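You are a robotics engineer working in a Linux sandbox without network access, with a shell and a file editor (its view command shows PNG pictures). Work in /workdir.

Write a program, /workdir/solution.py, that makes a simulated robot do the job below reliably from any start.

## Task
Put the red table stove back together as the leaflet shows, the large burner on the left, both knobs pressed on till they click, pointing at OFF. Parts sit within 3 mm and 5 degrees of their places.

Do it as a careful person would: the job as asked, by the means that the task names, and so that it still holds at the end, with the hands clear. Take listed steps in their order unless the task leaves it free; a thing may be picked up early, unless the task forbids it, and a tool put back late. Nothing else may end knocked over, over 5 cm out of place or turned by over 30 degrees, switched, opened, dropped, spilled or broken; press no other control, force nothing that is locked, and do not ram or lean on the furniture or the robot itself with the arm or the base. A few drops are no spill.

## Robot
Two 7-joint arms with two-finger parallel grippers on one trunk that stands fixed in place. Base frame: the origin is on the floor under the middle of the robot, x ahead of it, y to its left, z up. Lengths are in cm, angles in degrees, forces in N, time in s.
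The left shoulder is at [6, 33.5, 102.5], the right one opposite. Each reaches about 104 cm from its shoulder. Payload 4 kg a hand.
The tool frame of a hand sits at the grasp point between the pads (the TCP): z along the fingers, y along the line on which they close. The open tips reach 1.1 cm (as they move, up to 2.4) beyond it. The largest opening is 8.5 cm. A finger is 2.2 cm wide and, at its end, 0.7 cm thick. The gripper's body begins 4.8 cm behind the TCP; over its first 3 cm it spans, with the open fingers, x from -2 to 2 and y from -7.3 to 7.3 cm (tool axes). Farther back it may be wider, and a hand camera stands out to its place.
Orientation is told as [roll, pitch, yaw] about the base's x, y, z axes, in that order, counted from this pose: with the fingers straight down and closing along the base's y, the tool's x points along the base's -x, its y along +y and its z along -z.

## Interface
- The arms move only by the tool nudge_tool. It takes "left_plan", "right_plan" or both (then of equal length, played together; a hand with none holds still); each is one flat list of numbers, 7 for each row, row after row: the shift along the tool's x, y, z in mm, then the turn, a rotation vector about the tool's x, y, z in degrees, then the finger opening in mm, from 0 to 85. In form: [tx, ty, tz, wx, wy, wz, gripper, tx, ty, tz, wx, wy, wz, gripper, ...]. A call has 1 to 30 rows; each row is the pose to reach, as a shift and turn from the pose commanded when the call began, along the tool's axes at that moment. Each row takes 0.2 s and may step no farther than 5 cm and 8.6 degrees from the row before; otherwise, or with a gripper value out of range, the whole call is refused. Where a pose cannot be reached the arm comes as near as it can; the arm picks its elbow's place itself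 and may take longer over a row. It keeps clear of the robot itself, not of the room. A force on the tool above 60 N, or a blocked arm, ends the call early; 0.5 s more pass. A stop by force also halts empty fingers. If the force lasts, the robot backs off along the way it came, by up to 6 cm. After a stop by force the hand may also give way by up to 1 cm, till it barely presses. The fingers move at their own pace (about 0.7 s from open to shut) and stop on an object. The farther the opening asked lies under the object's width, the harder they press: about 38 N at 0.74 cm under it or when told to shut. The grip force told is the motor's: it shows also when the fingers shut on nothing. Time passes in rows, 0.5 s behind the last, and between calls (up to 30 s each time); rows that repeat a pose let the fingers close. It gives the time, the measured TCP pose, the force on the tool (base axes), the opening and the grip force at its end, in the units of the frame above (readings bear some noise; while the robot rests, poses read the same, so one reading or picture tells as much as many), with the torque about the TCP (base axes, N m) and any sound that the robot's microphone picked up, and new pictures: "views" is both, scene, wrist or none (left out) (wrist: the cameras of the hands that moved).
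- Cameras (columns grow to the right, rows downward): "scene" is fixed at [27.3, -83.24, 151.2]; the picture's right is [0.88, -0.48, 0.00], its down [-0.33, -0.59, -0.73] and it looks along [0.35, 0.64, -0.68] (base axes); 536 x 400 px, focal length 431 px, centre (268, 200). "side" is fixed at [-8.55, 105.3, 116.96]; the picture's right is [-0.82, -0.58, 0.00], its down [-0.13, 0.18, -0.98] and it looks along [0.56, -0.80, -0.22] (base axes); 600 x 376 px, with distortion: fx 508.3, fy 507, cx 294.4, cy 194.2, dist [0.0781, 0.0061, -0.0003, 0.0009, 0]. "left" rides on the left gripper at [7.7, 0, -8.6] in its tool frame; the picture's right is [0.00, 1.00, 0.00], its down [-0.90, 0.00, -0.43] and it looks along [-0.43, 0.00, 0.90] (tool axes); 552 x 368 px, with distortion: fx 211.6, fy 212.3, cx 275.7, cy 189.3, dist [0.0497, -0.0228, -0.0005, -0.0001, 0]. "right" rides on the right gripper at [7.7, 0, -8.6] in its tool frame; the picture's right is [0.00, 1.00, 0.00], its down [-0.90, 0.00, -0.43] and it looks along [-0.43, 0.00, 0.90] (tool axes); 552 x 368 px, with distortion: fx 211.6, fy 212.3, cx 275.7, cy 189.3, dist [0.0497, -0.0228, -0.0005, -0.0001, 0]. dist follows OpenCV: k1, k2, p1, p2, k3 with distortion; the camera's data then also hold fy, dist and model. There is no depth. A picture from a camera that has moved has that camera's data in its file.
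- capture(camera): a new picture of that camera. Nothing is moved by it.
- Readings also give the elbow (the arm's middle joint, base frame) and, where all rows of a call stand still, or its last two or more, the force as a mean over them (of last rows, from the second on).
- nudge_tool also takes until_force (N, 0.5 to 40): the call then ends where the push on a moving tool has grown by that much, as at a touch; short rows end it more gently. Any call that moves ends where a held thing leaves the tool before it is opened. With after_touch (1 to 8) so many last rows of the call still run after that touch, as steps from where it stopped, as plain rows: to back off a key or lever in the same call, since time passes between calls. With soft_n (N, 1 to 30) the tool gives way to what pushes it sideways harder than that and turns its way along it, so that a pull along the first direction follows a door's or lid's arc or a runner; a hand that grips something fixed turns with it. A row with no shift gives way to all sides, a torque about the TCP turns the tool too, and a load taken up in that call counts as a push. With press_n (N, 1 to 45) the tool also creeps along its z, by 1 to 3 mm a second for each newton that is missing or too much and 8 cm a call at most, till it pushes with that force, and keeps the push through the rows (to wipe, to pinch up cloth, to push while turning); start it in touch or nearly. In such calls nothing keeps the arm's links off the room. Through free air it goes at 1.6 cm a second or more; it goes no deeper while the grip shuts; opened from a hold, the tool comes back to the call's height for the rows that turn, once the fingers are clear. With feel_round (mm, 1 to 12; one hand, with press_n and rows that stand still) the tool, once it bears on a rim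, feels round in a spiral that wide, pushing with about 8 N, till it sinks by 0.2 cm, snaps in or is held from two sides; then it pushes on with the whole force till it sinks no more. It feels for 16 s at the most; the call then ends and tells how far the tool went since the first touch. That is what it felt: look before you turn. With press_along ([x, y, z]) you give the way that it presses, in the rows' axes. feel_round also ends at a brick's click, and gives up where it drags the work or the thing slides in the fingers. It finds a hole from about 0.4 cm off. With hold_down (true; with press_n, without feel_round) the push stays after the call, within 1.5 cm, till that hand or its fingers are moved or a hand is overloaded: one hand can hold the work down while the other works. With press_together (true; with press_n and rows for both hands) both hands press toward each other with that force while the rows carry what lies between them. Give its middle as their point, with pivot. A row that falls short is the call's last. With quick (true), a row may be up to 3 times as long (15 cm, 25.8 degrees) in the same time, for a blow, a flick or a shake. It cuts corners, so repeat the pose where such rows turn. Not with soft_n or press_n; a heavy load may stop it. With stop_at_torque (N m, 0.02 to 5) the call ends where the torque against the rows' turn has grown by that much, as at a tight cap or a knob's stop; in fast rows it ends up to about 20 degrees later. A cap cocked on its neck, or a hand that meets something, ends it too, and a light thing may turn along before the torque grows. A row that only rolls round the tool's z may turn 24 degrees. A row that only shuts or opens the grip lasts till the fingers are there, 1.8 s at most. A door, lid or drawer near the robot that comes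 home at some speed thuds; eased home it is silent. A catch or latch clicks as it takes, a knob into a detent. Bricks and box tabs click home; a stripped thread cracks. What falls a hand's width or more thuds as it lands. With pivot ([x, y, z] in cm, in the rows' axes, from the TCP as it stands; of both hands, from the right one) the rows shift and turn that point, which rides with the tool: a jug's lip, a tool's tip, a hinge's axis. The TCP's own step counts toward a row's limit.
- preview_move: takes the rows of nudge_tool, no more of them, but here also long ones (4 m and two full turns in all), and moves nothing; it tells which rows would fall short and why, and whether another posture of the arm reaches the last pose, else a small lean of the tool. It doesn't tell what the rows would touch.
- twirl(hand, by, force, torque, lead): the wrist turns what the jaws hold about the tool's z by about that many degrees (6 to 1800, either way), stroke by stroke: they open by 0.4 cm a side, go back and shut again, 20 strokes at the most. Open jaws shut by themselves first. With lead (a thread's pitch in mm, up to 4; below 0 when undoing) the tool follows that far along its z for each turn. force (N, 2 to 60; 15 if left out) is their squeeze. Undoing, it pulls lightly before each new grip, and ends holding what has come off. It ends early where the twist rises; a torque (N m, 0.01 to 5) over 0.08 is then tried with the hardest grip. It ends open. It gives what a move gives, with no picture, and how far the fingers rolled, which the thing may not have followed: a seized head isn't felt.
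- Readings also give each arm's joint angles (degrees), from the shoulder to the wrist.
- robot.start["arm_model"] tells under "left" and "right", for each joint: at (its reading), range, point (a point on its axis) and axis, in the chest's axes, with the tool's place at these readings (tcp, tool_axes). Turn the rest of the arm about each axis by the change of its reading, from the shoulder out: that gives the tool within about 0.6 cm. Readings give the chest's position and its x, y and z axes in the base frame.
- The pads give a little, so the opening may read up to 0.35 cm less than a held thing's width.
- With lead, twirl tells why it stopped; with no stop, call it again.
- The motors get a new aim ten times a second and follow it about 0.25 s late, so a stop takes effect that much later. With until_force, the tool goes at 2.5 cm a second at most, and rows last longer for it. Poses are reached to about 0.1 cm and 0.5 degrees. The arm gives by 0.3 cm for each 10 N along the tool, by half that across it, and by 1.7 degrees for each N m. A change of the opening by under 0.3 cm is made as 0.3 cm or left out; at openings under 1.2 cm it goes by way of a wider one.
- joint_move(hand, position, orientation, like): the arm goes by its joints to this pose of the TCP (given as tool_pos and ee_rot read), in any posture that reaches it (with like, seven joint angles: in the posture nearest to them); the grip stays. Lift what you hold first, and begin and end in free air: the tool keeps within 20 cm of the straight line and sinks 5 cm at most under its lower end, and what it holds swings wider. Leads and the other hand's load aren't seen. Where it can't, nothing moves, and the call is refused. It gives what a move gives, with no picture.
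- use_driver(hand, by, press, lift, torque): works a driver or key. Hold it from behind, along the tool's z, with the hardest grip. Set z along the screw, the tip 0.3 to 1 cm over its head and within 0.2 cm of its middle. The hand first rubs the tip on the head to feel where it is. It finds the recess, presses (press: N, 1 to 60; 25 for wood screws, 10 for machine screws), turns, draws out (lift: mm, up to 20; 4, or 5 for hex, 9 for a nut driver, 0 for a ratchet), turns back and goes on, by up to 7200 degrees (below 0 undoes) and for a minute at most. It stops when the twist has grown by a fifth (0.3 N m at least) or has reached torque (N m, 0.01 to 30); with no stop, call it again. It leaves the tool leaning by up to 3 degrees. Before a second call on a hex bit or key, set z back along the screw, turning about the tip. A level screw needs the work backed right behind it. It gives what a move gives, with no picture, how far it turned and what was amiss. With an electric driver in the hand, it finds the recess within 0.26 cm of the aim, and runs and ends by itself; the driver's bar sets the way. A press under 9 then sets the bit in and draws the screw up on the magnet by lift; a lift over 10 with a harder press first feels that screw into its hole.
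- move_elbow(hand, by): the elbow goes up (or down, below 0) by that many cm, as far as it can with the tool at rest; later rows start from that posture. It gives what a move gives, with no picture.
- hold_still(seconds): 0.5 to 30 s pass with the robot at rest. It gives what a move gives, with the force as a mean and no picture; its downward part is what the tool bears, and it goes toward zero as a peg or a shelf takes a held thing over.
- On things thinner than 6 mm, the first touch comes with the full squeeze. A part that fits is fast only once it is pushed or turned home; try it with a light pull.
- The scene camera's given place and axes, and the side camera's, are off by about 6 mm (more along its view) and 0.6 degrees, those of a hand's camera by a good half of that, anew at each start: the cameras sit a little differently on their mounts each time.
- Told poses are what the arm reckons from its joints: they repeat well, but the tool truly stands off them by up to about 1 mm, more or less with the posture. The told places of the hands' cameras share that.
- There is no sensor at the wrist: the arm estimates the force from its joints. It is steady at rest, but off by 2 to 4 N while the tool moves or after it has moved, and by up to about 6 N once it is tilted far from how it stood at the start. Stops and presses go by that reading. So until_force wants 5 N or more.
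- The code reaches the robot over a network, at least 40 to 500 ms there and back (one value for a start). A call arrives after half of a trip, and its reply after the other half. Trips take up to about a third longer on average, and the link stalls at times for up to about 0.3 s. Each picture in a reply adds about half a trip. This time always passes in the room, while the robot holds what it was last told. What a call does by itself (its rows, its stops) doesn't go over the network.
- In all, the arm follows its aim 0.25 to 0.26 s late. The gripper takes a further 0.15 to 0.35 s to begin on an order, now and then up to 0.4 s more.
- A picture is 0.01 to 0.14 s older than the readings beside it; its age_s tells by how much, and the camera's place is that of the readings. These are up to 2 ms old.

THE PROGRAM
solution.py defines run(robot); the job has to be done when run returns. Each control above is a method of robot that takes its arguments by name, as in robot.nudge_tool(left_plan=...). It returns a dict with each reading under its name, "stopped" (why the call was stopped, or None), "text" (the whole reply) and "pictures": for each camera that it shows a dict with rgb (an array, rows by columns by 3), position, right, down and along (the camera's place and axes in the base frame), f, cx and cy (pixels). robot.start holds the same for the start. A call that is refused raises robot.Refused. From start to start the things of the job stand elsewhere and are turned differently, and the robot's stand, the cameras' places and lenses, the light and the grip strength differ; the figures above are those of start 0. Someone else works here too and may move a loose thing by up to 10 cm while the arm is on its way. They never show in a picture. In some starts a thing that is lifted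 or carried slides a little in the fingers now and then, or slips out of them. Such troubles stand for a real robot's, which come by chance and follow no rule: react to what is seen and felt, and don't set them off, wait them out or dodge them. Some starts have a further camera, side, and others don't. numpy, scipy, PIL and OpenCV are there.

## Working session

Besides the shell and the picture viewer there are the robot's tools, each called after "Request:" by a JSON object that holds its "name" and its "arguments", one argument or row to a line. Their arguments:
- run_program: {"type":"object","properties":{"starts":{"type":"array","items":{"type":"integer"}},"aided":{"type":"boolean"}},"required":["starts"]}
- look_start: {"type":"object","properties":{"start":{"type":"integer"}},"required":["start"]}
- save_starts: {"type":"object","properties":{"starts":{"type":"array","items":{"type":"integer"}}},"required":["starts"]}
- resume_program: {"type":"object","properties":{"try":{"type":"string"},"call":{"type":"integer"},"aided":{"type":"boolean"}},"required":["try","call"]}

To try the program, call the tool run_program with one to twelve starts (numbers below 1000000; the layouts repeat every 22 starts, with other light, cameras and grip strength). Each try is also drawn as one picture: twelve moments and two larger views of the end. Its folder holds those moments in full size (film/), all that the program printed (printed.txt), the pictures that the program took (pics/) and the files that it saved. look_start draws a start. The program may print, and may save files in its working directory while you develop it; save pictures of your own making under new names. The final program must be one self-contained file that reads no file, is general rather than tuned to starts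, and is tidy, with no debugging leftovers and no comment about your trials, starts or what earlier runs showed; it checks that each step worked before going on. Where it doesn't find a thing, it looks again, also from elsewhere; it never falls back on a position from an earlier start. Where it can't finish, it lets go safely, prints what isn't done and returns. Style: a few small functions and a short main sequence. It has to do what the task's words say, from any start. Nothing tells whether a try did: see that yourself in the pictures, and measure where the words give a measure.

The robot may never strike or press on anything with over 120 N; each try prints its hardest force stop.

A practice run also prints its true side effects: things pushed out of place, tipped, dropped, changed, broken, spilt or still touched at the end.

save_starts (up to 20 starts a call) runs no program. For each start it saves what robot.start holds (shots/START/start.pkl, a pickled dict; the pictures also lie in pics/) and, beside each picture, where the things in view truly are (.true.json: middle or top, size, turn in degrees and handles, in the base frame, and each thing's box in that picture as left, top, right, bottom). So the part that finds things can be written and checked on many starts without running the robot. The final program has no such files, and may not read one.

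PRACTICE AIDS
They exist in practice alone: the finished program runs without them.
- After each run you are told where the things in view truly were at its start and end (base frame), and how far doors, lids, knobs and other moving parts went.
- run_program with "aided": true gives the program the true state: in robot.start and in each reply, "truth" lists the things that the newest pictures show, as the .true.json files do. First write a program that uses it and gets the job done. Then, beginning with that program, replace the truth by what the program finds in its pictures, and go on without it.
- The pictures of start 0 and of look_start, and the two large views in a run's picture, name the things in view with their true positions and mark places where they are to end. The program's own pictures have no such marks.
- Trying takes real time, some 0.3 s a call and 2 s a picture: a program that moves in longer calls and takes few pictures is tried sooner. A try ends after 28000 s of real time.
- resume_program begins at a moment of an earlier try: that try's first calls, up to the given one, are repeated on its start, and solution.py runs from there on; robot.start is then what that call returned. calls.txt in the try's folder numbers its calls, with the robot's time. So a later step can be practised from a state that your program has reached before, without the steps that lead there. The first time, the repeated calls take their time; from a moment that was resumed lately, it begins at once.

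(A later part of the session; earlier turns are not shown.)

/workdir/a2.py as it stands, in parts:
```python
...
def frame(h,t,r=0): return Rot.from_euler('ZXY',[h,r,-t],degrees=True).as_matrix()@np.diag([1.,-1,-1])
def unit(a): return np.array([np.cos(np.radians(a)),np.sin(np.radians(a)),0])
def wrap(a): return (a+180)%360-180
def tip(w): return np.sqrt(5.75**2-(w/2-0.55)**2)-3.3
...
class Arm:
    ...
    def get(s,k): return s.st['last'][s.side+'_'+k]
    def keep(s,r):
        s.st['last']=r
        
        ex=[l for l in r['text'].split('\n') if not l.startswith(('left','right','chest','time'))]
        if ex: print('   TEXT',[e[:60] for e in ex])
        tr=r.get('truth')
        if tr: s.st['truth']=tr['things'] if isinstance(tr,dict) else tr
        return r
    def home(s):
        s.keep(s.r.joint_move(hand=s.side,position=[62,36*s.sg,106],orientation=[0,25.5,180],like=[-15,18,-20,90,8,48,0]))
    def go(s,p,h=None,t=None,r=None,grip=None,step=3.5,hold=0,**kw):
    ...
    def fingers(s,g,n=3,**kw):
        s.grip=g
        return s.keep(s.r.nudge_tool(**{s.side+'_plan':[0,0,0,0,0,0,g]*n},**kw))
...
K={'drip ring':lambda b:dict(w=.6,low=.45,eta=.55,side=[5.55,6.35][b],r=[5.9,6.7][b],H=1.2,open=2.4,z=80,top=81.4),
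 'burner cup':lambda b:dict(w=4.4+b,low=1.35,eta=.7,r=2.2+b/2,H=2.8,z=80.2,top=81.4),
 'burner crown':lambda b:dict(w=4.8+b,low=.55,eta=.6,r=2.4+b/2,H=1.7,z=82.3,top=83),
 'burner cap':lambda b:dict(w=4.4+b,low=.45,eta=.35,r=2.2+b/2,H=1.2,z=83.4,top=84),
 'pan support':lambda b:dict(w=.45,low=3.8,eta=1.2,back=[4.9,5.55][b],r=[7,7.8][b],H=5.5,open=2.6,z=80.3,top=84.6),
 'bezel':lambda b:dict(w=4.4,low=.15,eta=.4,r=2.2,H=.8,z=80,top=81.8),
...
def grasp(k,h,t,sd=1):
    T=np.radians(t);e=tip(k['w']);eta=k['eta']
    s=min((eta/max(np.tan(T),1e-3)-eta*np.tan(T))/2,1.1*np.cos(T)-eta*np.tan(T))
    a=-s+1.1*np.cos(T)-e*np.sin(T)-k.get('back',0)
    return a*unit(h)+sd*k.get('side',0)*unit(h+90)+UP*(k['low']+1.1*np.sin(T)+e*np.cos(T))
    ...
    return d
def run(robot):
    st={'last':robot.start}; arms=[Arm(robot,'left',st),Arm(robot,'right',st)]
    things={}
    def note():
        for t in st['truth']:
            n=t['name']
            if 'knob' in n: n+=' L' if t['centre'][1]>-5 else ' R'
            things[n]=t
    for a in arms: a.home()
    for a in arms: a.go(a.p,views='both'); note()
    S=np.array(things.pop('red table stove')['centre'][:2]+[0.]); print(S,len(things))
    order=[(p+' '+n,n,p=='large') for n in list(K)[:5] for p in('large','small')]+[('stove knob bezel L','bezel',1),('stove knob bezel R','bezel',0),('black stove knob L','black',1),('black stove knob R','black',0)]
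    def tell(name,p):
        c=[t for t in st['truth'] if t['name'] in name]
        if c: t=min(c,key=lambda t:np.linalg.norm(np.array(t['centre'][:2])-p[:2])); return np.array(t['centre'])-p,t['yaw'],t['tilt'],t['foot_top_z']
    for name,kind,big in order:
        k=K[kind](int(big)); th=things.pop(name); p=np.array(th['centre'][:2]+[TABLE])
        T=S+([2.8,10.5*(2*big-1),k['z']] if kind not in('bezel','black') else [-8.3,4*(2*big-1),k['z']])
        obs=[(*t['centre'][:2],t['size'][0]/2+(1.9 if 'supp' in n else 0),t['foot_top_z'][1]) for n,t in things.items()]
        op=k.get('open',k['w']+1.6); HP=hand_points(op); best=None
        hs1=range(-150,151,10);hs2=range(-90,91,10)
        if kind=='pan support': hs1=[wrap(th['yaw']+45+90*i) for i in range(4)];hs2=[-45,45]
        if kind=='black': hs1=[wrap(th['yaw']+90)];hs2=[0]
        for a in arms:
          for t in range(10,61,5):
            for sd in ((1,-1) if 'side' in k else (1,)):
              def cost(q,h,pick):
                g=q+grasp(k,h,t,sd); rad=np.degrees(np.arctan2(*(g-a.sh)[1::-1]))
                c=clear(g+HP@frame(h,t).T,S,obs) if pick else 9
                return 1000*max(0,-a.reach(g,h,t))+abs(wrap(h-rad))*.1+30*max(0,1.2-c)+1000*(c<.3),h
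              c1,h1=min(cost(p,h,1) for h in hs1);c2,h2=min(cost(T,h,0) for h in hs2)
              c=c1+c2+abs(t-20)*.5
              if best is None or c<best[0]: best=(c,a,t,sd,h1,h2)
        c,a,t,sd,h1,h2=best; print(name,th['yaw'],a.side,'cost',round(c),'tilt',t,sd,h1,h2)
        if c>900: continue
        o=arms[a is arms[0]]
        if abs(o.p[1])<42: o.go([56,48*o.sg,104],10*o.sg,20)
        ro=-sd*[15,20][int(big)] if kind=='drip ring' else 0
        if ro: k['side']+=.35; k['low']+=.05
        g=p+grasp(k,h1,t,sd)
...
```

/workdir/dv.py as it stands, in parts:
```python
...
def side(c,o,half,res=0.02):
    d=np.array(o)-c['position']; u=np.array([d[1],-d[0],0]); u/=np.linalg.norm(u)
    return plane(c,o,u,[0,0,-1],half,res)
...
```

Request:
{"name": "run_program", "arguments": {
  "starts": [2,3],
  "aided": true
}}

```text
start 2: the program ran to its end; ended at 340 s after 175 calls; force stops 0; side effects: none; picture: runs/009_start2/film.png
truly, at the start (base frame, cm): large drip ring middle [59.7, 36.2, 74.6], turned -42.0 degrees; large burner cup middle [52.9, 17.8, 75.4], turned 21.0 degrees; large burner crown middle [55.0, -22.6, 74.8], turned 164.0 degrees; large burner cap middle [57.7, -8.6, 74.6], turned -91.0 degrees; large pan support middle [95.6, 20.3, 76.7], turned 10.0 degrees; stove knob bezel middle [72.1, 22.1, 74.4], turned -109.0 degrees; small drip ring middle [62.7, -47.7, 74.6], turned -90.0 degrees; small burner cup middle [61.9, -35.7, 75.4], turned -110.0 degrees; small burner crown middle [56.2, 2.3, 74.8], turned -104.0 degrees; small burner cap middle [50.0, -9.6, 74.6], turned 158.0 degrees; small pan support middle [76.6, -52.4, 76.7], turned -1.0 degrees; stove knob bezel middle [77.4, -37.7, 74.4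], turned -31.0 degrees; black stove knob middle [82.7, 23.3, 75.2], turned 86.0 degrees; black stove knob middle [65.7, -62.4, 75.2], turned 33.0 degrees; red table stove middle [74.0, -10.0, 77.9], turned -90.0 degrees
truly, at the end (base frame, cm): large drip ring middle [76.9, 0.4, 80.6], turned -70.0 degrees; large burner cup middle [76.8, 0.5, 81.6], turned 20.0 degrees; large burner crown middle [76.8, 0.4, 83.1], turned -167.0 degrees; large burner cap middle [76.8, 0.3, 84.0], turned -81.0 degrees; large pan support middle [95.3, 31.1, 79.9], turned -12.0 degrees; stove knob bezel middle [65.7, -5.9, 80.4], turned -129.0 degrees; small drip ring middle [76.8, -20.4, 80.6], turned -48.0 degrees; small burner cup middle [61.9, -36.7, 75.4], turned -123.0 degrees; small burner crown middle [76.9, -20.5, 82.1], turned -134.0 degrees; small burner cap middle [76.5, -20.5, 82.9], turned 134.0 degrees; small pan support middle [76.7, -20.4, 83.0], turned 90.0 degrees; stove knob bezel middle [65.7, -14.0, 80.4], turned -27.0 degrees; black stove knob middle [82.7, 23.3, 75.2], turned 86.0 degrees; black stove knob middle [65.7, -14.0, 82.1], turned -90.0 degrees; red table stove middle [74.0, -10.0, 77.9], turned -90.0 degrees; leaflet middle [100.1, -18.6, 87.3], turned -95.0 degrees
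-0.09] [0.7, 0.8, -1.7]
  left (array([-0.2 ,  0.  , -0.95]), -127.0, 25)
large burner cap -91.0 right cost 1 tilt 20 1 20 30
  width 5.39 25.6 [-0.02  0.06  0.04] [0.4, 0.3, -1.6]
  lifted (array([-0.01,  0.02, -0.01]), -91.0, 0) 5.39
  hover (array([-0.01,  0.  ,  0.03]), -81.0, 1) 5.39
  down [-0.01 -0.17  0.12] [-1.1, 1.4, 1.5]
  left (array([ 0. , -0.2,  0. ]), -81.0, 0)
small burner cap 158.0 right cost 0 tilt 20 1 30 10
  width 4.36 24.7 [-0.03 -0.02  0.07] [0.2, 1.1, 0.3]
  lifted (array([-0.  ,  0.05, -0.08]), 157.0, 0) 4.36
  hover (array([ 0.03,  0.01, -0.02]), 138.0, 0) 4.36
  down [-0.11 -0.16  0.15] [-0.2, 0.6, 2.5]
  left (array([-0.3,  0. , -1.1]), 134.0, 18)
large pan support 10.0 left cost 13 tilt 35 1 -35.0 -45
  width 0.55 24.1 [ 0.02 -0.07  0.01] [-1.8, 2.6, -1.6]
  lifted (array([-0.09,  0.1 , -0.03]), 10.0, 0) 0.55
   TEXT ['heard: thud', 'stopped in row 4 (left hand): the held thing left the tool; ']
  hover (array([ 21.34,  27.61, -11.41]), -12.0, 91) 0.0
  LOST
(array([ 25.69,  23.39, -23.04]), -12.0, 91, [74.0, 85.8])
small pan support -1.0 right cost 7 tilt 20 1 -46.0 45
  width 0.55 24.0 [-0.06 -0.01  0.  ] [0.1, -0.1, 0.9]
  lifted (array([-0.02, -0.03, -0.04]), -1.0, 0) 0.55
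  hover (array([0.  , 0.05, 0.04]), 90.0, 0) 0.55
   TEXT ['stopped in row 18 (right hand): the force on the tool change']
  down [-0.12  0.12  0.64] [0.2, 2.0, -0.2]
  left (array([-0.1 ,  0.1 , -0.05]), 90.0, 0)
stove knob bezel L -109.0 left cost 0 tilt 20 1 -10 -30
  width 4.31 24.7 [0.06 0.02 0.18] [-0.6, -1.4, 2.2]
  lifted (array([-0.1 ,  0.01, -0.23]), -109.0, 0) 4.31
  hover (array([-0.05,  0.04, -0.15]), -130.0, 0) 4.31
  down [0.01 0.07 0.17] [0.1, -1.3, 3.2]
  left (array([0. , 0.1, 0. ]), -129.0, 0)
stove knob bezel R -31.0 right cost 3 tilt 20 1 20 20
  width 4.31 24.6 [-0.07  0.03  0.01] [1.8, 1.0, -0.8]
  lifted (array([-0.02, -0.01, -0.02]), -30.0, 0) 4.31
  hover (array([ 0.08,  0.02, -0.01]), -30.0, 0) 4.31
   TEXT ['stopped in row 9 (right hand): the force on the tool changed']
  down [0.12 0.23 0.71] [0.0, -0.1, 0.5]
  left (array([0., 0., 0.]), -27.0, 0)
black stove knob L 86.0 left cost 12102 tilt 10 1 176.0 0
black stove knob R 33.0 right cost 462 tilt 10 1 123.0 0
  width 1.21 24.7 [-0.01  0.02  0.05] [0.0, 1.9, 0.2]
  lifted (array([0.02, 0.04, 0.02]), 28.0, 0) 1.21
  hover (array([-0.11,  0.01, -0.26]), -90.0, 0) 1.21
   TEXT ['heard: snap']
  down [0.11 0.02 0.27] [-8.0, -1.5, 16.6]
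  left (array([0.  , 0.  , 0.05]), -90.0, 0)

start 3: the program ran to its end; ended at 347 s after 194 calls; force stops 0; side effects: none; picture: runs/009_start3/film.png
truly, at the start (base frame, cm): large drip ring middle [61.4, 40.6, 74.6], turned -15.0 degrees; large burner cup middle [66.5, 25.6, 75.4], turned -144.0 degrees; large burner crown middle [57.7, -20.6, 74.8], turned -87.0 degrees; large burner cap middle [75.4, 23.2, 74.6], turned 172.0 degrees; large pan support middle [93.3, 22.5, 76.7], turned 51.0 degrees; stove knob bezel middle [64.8, 15.5, 74.4], turned -163.0 degrees; small drip ring middle [57.9, -51.3, 74.6], turned 17.0 degrees; small burner cup middle [55.4, -30.7, 75.4], turned 39.0 degrees; small burner crown middle [56.4, 0.6, 74.8], turned -90.0 degrees; small burner cap middle [57.4, -8.8, 74.6], turned -114.0 degrees; small pan support middle [77.9, -44.2, 76.7], turned 25.0 degrees; stove knob bezel middle [62.1, -39.7, 74.4], turned -76.0 degrees; black stove knob middle [76.2, 38.4, 75.2], turned -16.0 degrees; black stove knob middle [69.1, -63.0, 75.2], turned -66.0 degrees; red table stove middle [74.0, -10.0, 77.9], turned -90.0 degrees
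truly, at the end (base frame, cm): large drip ring middle [76.8, 0.4, 80.6], turned -39.0 degrees; large burner cup middle [76.8, 0.6, 81.6], turned -154.0 degrees; large burner crown middle [76.7, 0.6, 83.1], turned -68.0 degrees; large burner cap middle [76.8, 0.7, 84.0], turned 163.0 degrees; large pan support middle [76.7, 0.5, 83.0], turned 1.0 degrees; stove knob bezel middle [65.7, -6.1, 80.4], turned -142.0 degrees; small drip ring middle [76.7, -20.5, 80.6], turned 35.0 degrees; small burner cup middle [76.7, -20.5, 81.6], turned 49.0 degrees; small burner crown middle [56.4, 0.6, 74.8], turned -90.0 degrees; small burner cap middle [76.3, -20.4, 83.0], turned -135.0 degrees; small pan support middle [76.6, -20.4, 83.0], turned 90.0 degrees; stove knob bezel middle [65.7, -14.0, 80.4], turned -47.0 degrees; black stove knob middle [65.7, -6.0, 82.2], turned -90.0 degrees; black stove knob middle [66.7, -13.6, 82.7], turned -88.0 degrees; red table stove middle [74.0, -10.0, 77.9], turned -90.0 degrees; leaflet middle [102.0, -15.6, 87.3], turned -93.0 degrees
stopped in row 5 (left hand): the force on the tool changed ']
  down [ 0.05 -0.22  0.81] [1.5, 1.1, -1.7]
  left (array([-0.3,  0.4,  0.2]), 164.0, 6)
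small burner cap -114.0 right cost 0 tilt 20 1 30 10
  width 4.33 33.0 [-0.02 -0.04  0.06] [1.8, 1.2, 0.5]
  lifted (array([ 0.07,  0.04, -0.04]), -114.0, 0) 4.33
  hover (array([ 0.09, -0.08,  0.02]), -135.0, 1) 4.33
  down [-0.27 -0.15 -0.04] [1.0, 1.0, 1.1]
  left (array([-0.5,  0.1, -1. ]), -135.0, 0)
large pan support 51.0 left cost 6 tilt 25 1 6.0 -45
  width 0.56 31.9 [-0.04  0.02  0.03] [-0.3, 0.1, 0.2]
  lifted (array([-0.05,  0.  , -0.07]), 51.0, 0) 0.56
  hover (array([0.06, 0.11, 0.01]), 0.0, 1) 0.56
   TEXT ['stopped in row 13 (left hand): the force on the tool changed']
  down [-0.12  0.07  1.86] [1.8, 0.1, -0.6]
  left (array([-0.1 ,  0.  , -0.05]), 1.0, 0)
small pan support 25.0 right cost 5 tilt 20 1 -20.0 45
  width 0.56 31.8 [-0.02 -0.02  0.01] [-0.5, 1.0, 2.2]
  lifted (array([-0.05, -0.02, -0.04]), 25.0, 0) 0.56
  hover (array([ 0.05, -0.13,  0.02]), 90.0, 0) 0.56
  down [-0.29  0.15  0.01] [3.0, 0.1, 1.5]
  left (array([-0.2 ,  0.1 , -0.05]), 90.0, 0)
stove knob bezel L -163.0 left cost 4 tilt 20 1 -50 -30
  width 4.35 32.5 [-0.01  0.07  0.07] [-0.7, 0.7, 3.1]
  lifted (array([ 0.09, -0.09, -0.12]), -162.0, 0) 4.35
  hover (array([ 0.13, -0.  , -0.11]), -143.0, 0) 4.35
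  down [-0.08  0.04  0.09] [1.4, 0.1, 3.4]
  left (array([ 0. , -0.1,  0. ]), -142.0, 0)
stove knob bezel R -76.0 right cost 1 tilt 20 1 -10 20
  width 4.35 32.5 [-0.03 -0.    0.06] [1.1, 1.1, -0.2]
  lifted (array([ 0.  , -0.09, -0.01]), -77.0, 0) 4.35
  hover (array([ 0.1 , -0.07, -0.02]), -46.0, 0) 4.35
   TEXT ['stopped in row 9 (right hand): the force on the tool changed']
  down [0.07 0.12 0.63] [0.8, 1.2, 1.1]
  left (array([0., 0., 0.]), -47.0, 0)
black stove knob L -16.0 left cost 10 tilt 20 1 74.0 0
  width 1.2 32.8 [-0.07 -0.01  0.  ] [1.8, 0.3, 0.6]
  lifted (array([ 0.02, -0.03,  0.01]), -16.0, 1) 1.2
  hover (array([0.04, 0.04, 0.05]), -90.0, 1) 1.2
  down [ 0.04 -0.07  0.12] [-2.9, 0.8, 10.6]
  left (array([0.  , 0.  , 0.15]), -90.0, 0)
black stove knob R -66.0 right cost 7 tilt 20 1 24.0 0
  width 1.2 33.3 [-0.01 -0.03 -0.01] [0.6, -0.4, 1.6]
  lifted (array([-0.01, -0.1 , -0.03]), -67.0, 0) 1.2
  hover (array([ 0.06, -0.01,  0.02]), -90.0, 0) 1.2
   TEXT ['stopped in row 10 (right hand): the force on the tool change']
  down [0.24 0.06 0.98] [-1.8, 0.2, 1.4]
  left (array([1.  , 0.4 , 0.65]), -88.0, 31)
```

```bash
cd /workdir; head -42 runs/009_start2/printed.txt | cut -c1-130; echo ------; head -48 runs/009_start3/printed.txt | cut -c1-130
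```

```text
[ 74. -10.   0.] 14
large drip ring -42.0 left cost 0 tilt 20 1 10 -20
  width 0.35 20.7 [0.   0.02 0.06] [0.2, 0.7, -1.5]
  lifted (array([-0.32, -0.45, -0.33]), -45.0, 2) 0.35
  hover (array([-0.2 , -0.14, -1.18]), -73.0, 10) 0.4
  down [-0.08  0.31  0.05] [3.1, 2.9, 2.0]
  left (array([ 0.1, -0.1,  0. ]), -70.0, 0)
small drip ring -90.0 right cost 0 tilt 20 -1 -20 10
  width 0.48 22.6 [ 0.04 -0.    0.02] [0.7, 0.8, -1.1]
  lifted (array([-0.91,  0.35, -1.46]), -79.0, 15) 0.44
  hover (array([-1.09, -0.14, -1.41]), -48.0, 14) 0.4
  down [0.05 0.21 0.02] [2.1, -0.6, 2.7]
  left (array([-1.1,  0. ,  1.1]), -48.0, 12)
large burner cup 21.0 left cost 1 tilt 20 1 -20 -20
  width 5.37 24.9 [-0.08 -0.06  0.02] [-0.6, 1.2, -0.1]
  lifted (array([0.05, 0.01, 0.01]), 21.0, 0) 5.37
  hover (array([ 0.06, -0.02, -0.01]), 20.0, 0) 5.37
   TEXT ['stopped in row 5 (left hand): the force on the tool changed ']
  down [0.   0.06 0.89] [-1.4, -1.6, -1.3]
  left (array([ 0.,  0., -0.]), 20.0, 0)
small burner cup -110.0 right cost 2 tilt 20 1 20 10
  width 4.36 24.5 [ 0.02 -0.02  0.03] [0.8, 1.7, 0.9]
  lifted (array([-0.02,  0.04, -0.05]), -110.0, 1) 4.36
   TEXT ['stopped in row 3 (right hand): the held thing left the tool;']
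  hover (array([-10.9 , -15.45, -11.41]), -123.0, 0) 0.0
  LOST
(array([-10.43, -15.44, -21.82]), -123.0, 0, [74.0, 76.8])
large burner crown 164.0 left cost 1 tilt 20 1 -50 -20
  width 5.81 24.7 [ 0.05 -0.07  0.02] [-0.3, 2.5, 0.0]
  lifted (array([-0.07,  0.07,  0.02]), 164.0, 0) 5.81
  hover (array([-0.11,  0.04, -0.02]), -166.0, 0) 5.81
  down [ 0.1  -0.09  0.03] [0.5, 0.9, 0.5]
  left (array([ 0.  ,  0.  , -0.05]), -166.0, 0)
small burner crown -104.0 right cost 0 tilt 20 1 40 10
  width 4.75 24.5 [ 0.05 -0.05 -0.01] [-0.1, 0.7, 0.7]
  lifted (array([-0.07,  0.06, -0.03]), -104.0, 0) 4.75
  hover (array([0.02, 0.01, 0.03]), -134.0, 0) 4.75
  down [ 0.09 -0.14 -0.09] [0.7, 0.8, -1.7]
  left (array([-0.2 ,  0.  , -0.95]), -127.0, 25)
large burner cap -91.0 right cost 1 tilt 20 1 20 30
  width 5.39 25.6 [-0.02  0.06  0.04] [0.4, 0.3, -1.6]
  lifted (array([-0.01,  0.02, -0.01]), -91.0, 0) 5.39
------
[ 74. -10.   0.] 14
large drip ring -15.0 left cost 0 tilt 20 -1 0 -30
  width 0.36 28.8 [-0.08 -0.02  0.02] [0.6, 2.3, 0.6]
  lifted (array([-0.39,  0.41, -0.04]), -11.0, 0) 0.36
  hover (array([ 0.09,  0.36, -0.59]), -43.0, 5) 0.36
  down [-0.1   0.09  0.13] [0.7, 1.2, 4.9]
  left (array([-0.5,  0.7,  1.1]), -39.0, 10)
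small drip ring 17.0 right cost 1 tilt 20 1 -10 10
  width 0.48 29.9 [-0.01 -0.03 -0.03] [1.0, 1.5, -0.1]
  lifted (array([-0.1 , -0.23, -0.21]), 16.0, 2) 0.48
  hover (array([-0.08, -0.31, -0.22]), 35.0, 3) 0.48
  down [ 0.03  0.24 -0.06] [3.0, 0.8, 2.7]
  left (array([ 0. , -0.1,  0. ]), 35.0, 0)
large burner cup -144.0 left cost 1 tilt 20 1 -10 -20
  width 5.4 32.9 [ 0.03 -0.02 -0.03] [-0.6, 0.8, 0.9]
  lifted (array([-0.  ,  0.04,  0.04]), -144.0, 1) 5.4
  hover (array([ 0.07, -0.02, -0.  ]), -154.0, 1) 5.4
   TEXT ['stopped in row 6 (left hand): the force on the tool changed ']
  down [0.07 0.04 0.94] [-1.5, -0.1, -0.1]
  left (array([0. , 0.1, 0.3]), -153.0, 8)
small burner cup 39.0 right cost 0 tilt 20 1 0 10
  width 4.35 32.2 [0.01 0.   0.05] [1.2, 0.8, 3.0]
  lifted (array([-0.  ,  0.  , -0.04]), 38.0, 0) 4.35
  hover (array([ 0.05, -0.08, -0.05]), 48.0, 1) 4.35
   TEXT ['stopped in row 6 (right hand): the force on the tool changed']
  down [0.15 0.03 1.09] [-1.2, -2.1, -0.4]
  left (array([-0.1,  0. , -0. ]), 49.0, 0)
large burner crown -87.0 right cost 1 tilt 20 1 10 30
  width 5.75 32.6 [-0.07 -0.06  0.01] [1.0, 0.2, 0.3]
  lifted (array([ 0.13, -0.02, -0.01]), -87.0, 0) 5.75
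  hover (array([ 0.05, -0.04,  0.06]), -67.0, 0) 5.75
   TEXT ['stopped in row 5 (right hand): the force on the tool changed']
  down [ 0.18 -0.16  1.06] [0.7, 1.0, 2.9]
  left (array([-0.2 ,  0.3 ,  0.15]), -68.0, 6)
small burner crown -90.0 right cost 0 tilt 20 1 30 10
  width 4.8 32.6 [-0.   -0.01  0.04] [-0.2, 0.1, -0.9]
   TEXT ['stopped in row 3 (right hand): the held thing left the tool;']
  lifted (array([-0.02,  0.  , -4.03]), -90.0, 0) 3.72
  hover (array([-16.51,  21.77, -13.03]), -90.0, 0) 0.0
  LOST
(array([-15.99,  21.81, -23.16]), -90.0, 0, [74.0, 75.7])
large burner cap 172.0 left cost 1 tilt 20 1 -10 -20
  width 5.4 32.8 [-0.02 -0.06 -0.09] [0.2, 0.8, 1.1]
  lifted (array([-0.01,  0.08,  0.12]), 172.0, 0) 5.4
  hover (array([0.05, 0.02, 0.12]), 163.0, 1) 5.4
   TEXT ['stopped in row 5 (left hand): the force on the tool changed ']
  down [ 0.05 -0.22  0.81] [1.5, 1.1, -1.7]
  left (array([-0.3,  0.4,  0.2]), 164.0, 6)
```

```bash
cd /workdir
cat runs/009_start2/calls.txt | sed -n 95,118p | tr '\n' ';'
```

```text
95 187.0 s nudge_tool;96 188.2 s nudge_tool;97 189.3 s nudge_tool;98 192.8 s nudge_tool;99 194.1 s nudge_tool;100 195.2 s nudge_tool;101 197.1 s nudge_tool;102 199.2 s nudge_tool;103 200.4 s nudge_tool;104 201.7 s nudge_tool;105 204.7 s nudge_tool;106 205.9 s nudge_tool;107 207.7 s nudge_tool;108 209.7 s nudge_tool;109 210.8 s nudge_tool;110 212.0 s nudge_tool;111 214.9 s nudge_tool;112 219.0 s nudge_tool;113 220.2 s nudge_tool;114 222.1 s nudge_tool;115 223.9 s nudge_tool;116 225.9 s nudge_tool;117 227.1 s nudge_tool;118 228.9 s nudge_tool;
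```

```bash
cd /workdir
python3 - <<'E'
s=open('a2.py').read()
a=s.index('def run(robot)')
s=s[:a].replace("e[:60] for e in ex","e[:300] for e in ex")+'''
def run(robot):
    st={'last':robot.start}; arms=[Arm(robot,'left',st),Arm(robot,'right',st)]
    for a in arms: a.home()
    def tr(n): return [t for t in st['truth'] if t['name']==n][0]
    for a,name,rw,sd in ((arms[0],'large drip ring',6.15,1),(arms[1],'small drip ring',5.35,-1)):
        a.go(a.p,views='both')
        for roll,low,s,tilt,op in ((0,.36,.5,20,2.0),(10,.38,.5,20,1.7),(18,.42,.5,20,1.5),(10,.38,.8,20,1.7),(10,.38,.3,35,1.7)):
            t=tr(name); p=np.array(t['centre'][:2]+[74.]); h=0 if sd>0 else -20
            R=frame(h,tilt,-sd*roll)
            g=p-s*unit(h)+sd*rw*unit(h+90)+UP*low-R@[-1.1,0,tip(.4)]
            a.go(g+UP*5,h,tilt,-sd*roll,grip=op*10); a.go(g+UP*1.5); a.go(g,step=.4,until_force=8); f=a.get('contact_force'); dz=(a.p-g)[2]
            a.fingers(0,4); w=a.get('gripper_width')
            out=[]
            def rec():
                q=tr(name); out.append((q['tilt'],(np.array(q['centre'])-(a.p-g+p+UP*.6)).round(2).tolist(),a.get('gripper_width')))
            a.go(g+UP*4,step=1,views='wrist'); rec()
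            a.go(g+[0,-sd*12,9],step=1.5); a.go(g+UP*4,step=1.5,views='wrist'); rec()
            a.go(g+UP*4,hold=12,views='wrist'); rec()
            print(name,(roll,low,s,tilt),'dz',round(dz,2),f[2],'w',w,out)
            a.go(g+UP*.1,step=.5,until_force=8); a.fingers(15,4); a.go(g+UP*6,views='wrist')
        a.go([60,36*a.sg,104],0,25,0)
    a=arms[1]; a.go(a.p,views='both')
    t=min((t for t in st['truth'] if 'black' in t['name']),key=lambda t:t['centre'][1]); k=K['black'](0)
    p=np.array(t['centre'][:2]+[74.]); h=wrap(t['yaw']+90); print(t)
    g=p+grasp(k,h,10); a.go(g+UP*20,h,10,0,grip=28); a.go(g+UP*3); a.go(g,step=1); a.fingers(0,4); a.go(g+UP*14)
    T=np.array([74-8.3,-14,80.8])+grasp(k,0,10); a.go(T+UP*6,0); a.go(T+[.2,.1,1.4]); a.go(T+[.2,.1,-.1],step=.2,until_force=7); print(a.p-T,a.get('contact_force'))
    down=(a.R.T@-UP).tolist()
    r=a.fingers(0,5,press_n=12,feel_round=4,press_along=down); print(a.p-T,a.get('contact_force'),r['time'],set(r))
    r=a.fingers(0,15,press_n=32,press_along=down,views='wrist'); print(a.p-T,a.get('contact_force'),r['time'],tr('black stove knob'))
    a.fingers(28,4); print(a.p-T,a.get('contact_force')); a.go(a.p+UP*5,views='wrist'); print(a.p-T,tr('black stove knob'))
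'''
open('solution.py','w').write(s)
E
```

```text
(no output)
```

Request:
{"name": "run_program", "arguments": {
  "starts": [2],
  "aided": true
}}

```text
start 2: the program ran to its end; ended at 272 s after 129 calls; force stops 0; side effects: none; picture: runs/010_start2/film.png
truly, at the start (base frame, cm): large drip ring middle [59.7, 36.2, 74.6], turned -42.0 degrees; large burner cup middle [52.9, 17.8, 75.4], turned 21.0 degrees; large burner crown middle [55.0, -22.6, 74.8], turned 164.0 degrees; large burner cap middle [57.7, -8.6, 74.6], turned -91.0 degrees; large pan support middle [95.6, 20.3, 76.7], turned 10.0 degrees; stove knob bezel middle [72.1, 22.1, 74.4], turned -109.0 degrees; small drip ring middle [62.7, -47.7, 74.6], turned -90.0 degrees; small burner cup middle [61.9, -35.7, 75.4], turned -110.0 degrees; small burner crown middle [56.2, 2.3, 74.8], turned -104.0 degrees; small burner cap middle [50.0, -9.6, 74.6], turned 158.0 degrees; small pan support middle [76.6, -52.4, 76.7], turned -1.0 degrees; stove knob bezel middle [77.4, -37.7, 74.4], turned -31.0 degrees; black stove knob middle [82.7, 23.3, 75.2], turned 86.0 degrees; black stove knob middle [65.7, -62.4, 75.2], turned 33.0 degrees; red table stove middle [74.0, -10.0, 77.9], turned -90.0 degrees
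truly, at the end (base frame, cm): large drip ring middle [60.7, 37.0, 74.6], turned -34.0 degrees; large burner cup middle [52.9, 17.8, 75.4], turned 21.0 degrees; large burner crown middle [55.0, -22.6, 74.8], turned 164.0 degrees; large burner cap middle [57.7, -8.6, 74.6], turned -91.0 degrees; large pan support middle [95.6, 20.3, 76.7], turned 10.0 degrees; stove knob bezel middle [72.1, 22.1, 74.4], turned -109.0 degrees; small drip ring middle [63.6, -47.1, 74.6], turned -97.0 degrees; small burner cup middle [61.9, -35.7, 75.4], turned -110.0 degrees; small burner crown middle [56.2, 2.3, 74.8], turned -104.0 degrees; small burner cap middle [50.0, -9.6, 74.6], turned 158.0 degrees; small pan support middle [76.6, -52.4, 76.7], turned -1.0 degrees; stove knob bezel middle [77.4, -37.7, 74.4], turned -31.0 degrees; black stove knob middle [82.7, 23.3, 75.2], turned 86.0 degrees; black stove knob middle [65.7, -14.0, 82.1], turned -90.0 degrees; red table stove middle [74.0, -10.0, 77.9], turned -90.0 degrees; leaflet middle [100.1, -18.6, 87.3], turned -95.0 degrees
0.35 [(0, [0.19, 0.02, -0.0], 0.35), (0, [0.14, 0.03, 0.01], 0.35), (1, [0.13, -0.02, -0.0], 0.35)]
large drip ring (10, 0.38, 0.8, 20) dz -0.07 -0.2 w 0.35 [(7, [-0.08, 0.01, -0.75], 0.35), (7, [-0.12, -0.02, -0.75], 0.35), (7, [-0.08, 0.02, -0.79], 0.35)]
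   TEXT ['stopped in row 1 (left hand): the held thing left the tool; the commanded pose is now the measured one']
large drip ring (10, 0.38, 0.3, 35) dz 0.04 -0.6 w 0.35 [(1, [0.12, 0.51, -3.99], 0.33), (0, [0.16, 0.5, -3.99], 0.0), (0, [0.19, 0.51, -3.99], 0.0)]
small drip ring (0, 0.36, 0.5, 20) dz -0.02 0.0 w 0.64 [(14, [0.13, -0.12, -1.31], 0.53), (15, [0.06, -0.1, -1.42], 0.53), (15, [0.07, -0.13, -1.43], 0.53)]
small drip ring (10, 0.38, 0.5, 20) dz -0.06 -0.6 w 0.55 [(5, [0.21, -0.09, -0.35], 0.55), (5, [0.18, 0.0, -0.37], 0.55), (5, [0.2, 0.02, -0.43], 0.53)]
small drip ring (18, 0.42, 0.5, 20) dz -0.01 -0.9 w 0.53 [(1, [0.27, -0.12, 0.18], 0.53), (2, [0.25, -0.01, 0.2], 0.53), (2, [0.29, -0.02, 0.19], 0.53)]
small drip ring (10, 0.38, 0.8, 20) dz -0.03 0.9 w 0.53 [(3, [0.06, 0.1, -0.22], 0.53), (4, [0.03, 0.11, -0.3], 0.53), (4, [-0.04, 0.05, -0.34], 0.53)]
small drip ring (10, 0.38, 0.3, 35) dz 0.04 0.5 w 0.44 [(6, [0.28, -0.06, -0.66], 0.4), (7, [0.23, -0.06, -0.74], 0.4), (7, [0.28, -0.12, -0.74], 0.4)]
{'name': 'black stove knob', 'centre': [65.7, -62.4, 75.2], 'size': [3.4, 3.4, 2.5], 'yaw': 33.0, 'tilt': 0, 'foot_top_z': [74.0, 76.5]}
[0.23 0.03 0.08] [-1.5, -1.1, 2.1]
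   TEXT ['the right tool went since the first touch: [-0.23, -0.21, -0.05]']
[ 0.01 -0.18  0.04] [3.0, 1.8, 8.1] 264.9 {'left_elbow', 'left_gripper_width', 'right_grip_force', 'chest position', 'left_contact_force', 'right_contact_force', 'chest axes', 'text', 'left_grip_force', 'left_mean force', 'stopped', 'pictures', 'right_ee_rot', 'the right tool went since the first touch', 'right_ft_torque', 'right_tool_pos', 'truth', 'time', 'left_joint angles', 'left_tool_pos', 'left_ee_rot', 'right_mean force', 'right_elbow', 'left_ft_torque', "right joints allow a turn about the tool's z of", 'right_gripper_width', 'right_joint angles'}
   TEXT ['heard: snap']
[ 0.09 -0.1  -0.13] [-6.8, -1.6, 31.3] 268.6 {'name': 'black stove knob', 'centre': [82.7, 23.3, 75.2], 'size': [3.4, 3.4, 2.5], 'yaw': 86.0, 'tilt': 0, 'foot_top_z': [74.0, 76.5]}
[ 0.09 -0.1  -0.13] [-0.1, 0.1, -1.1]
[-0.19 -0.5   2.35] {'name': 'black stove knob', 'centre': [82.7, 23.3, 75.2], 'size': [3.4, 3.4, 2.5], 'yaw': 86.0, 'tilt': 0, 'foot_top_z': [74.0, 76.5]}
```

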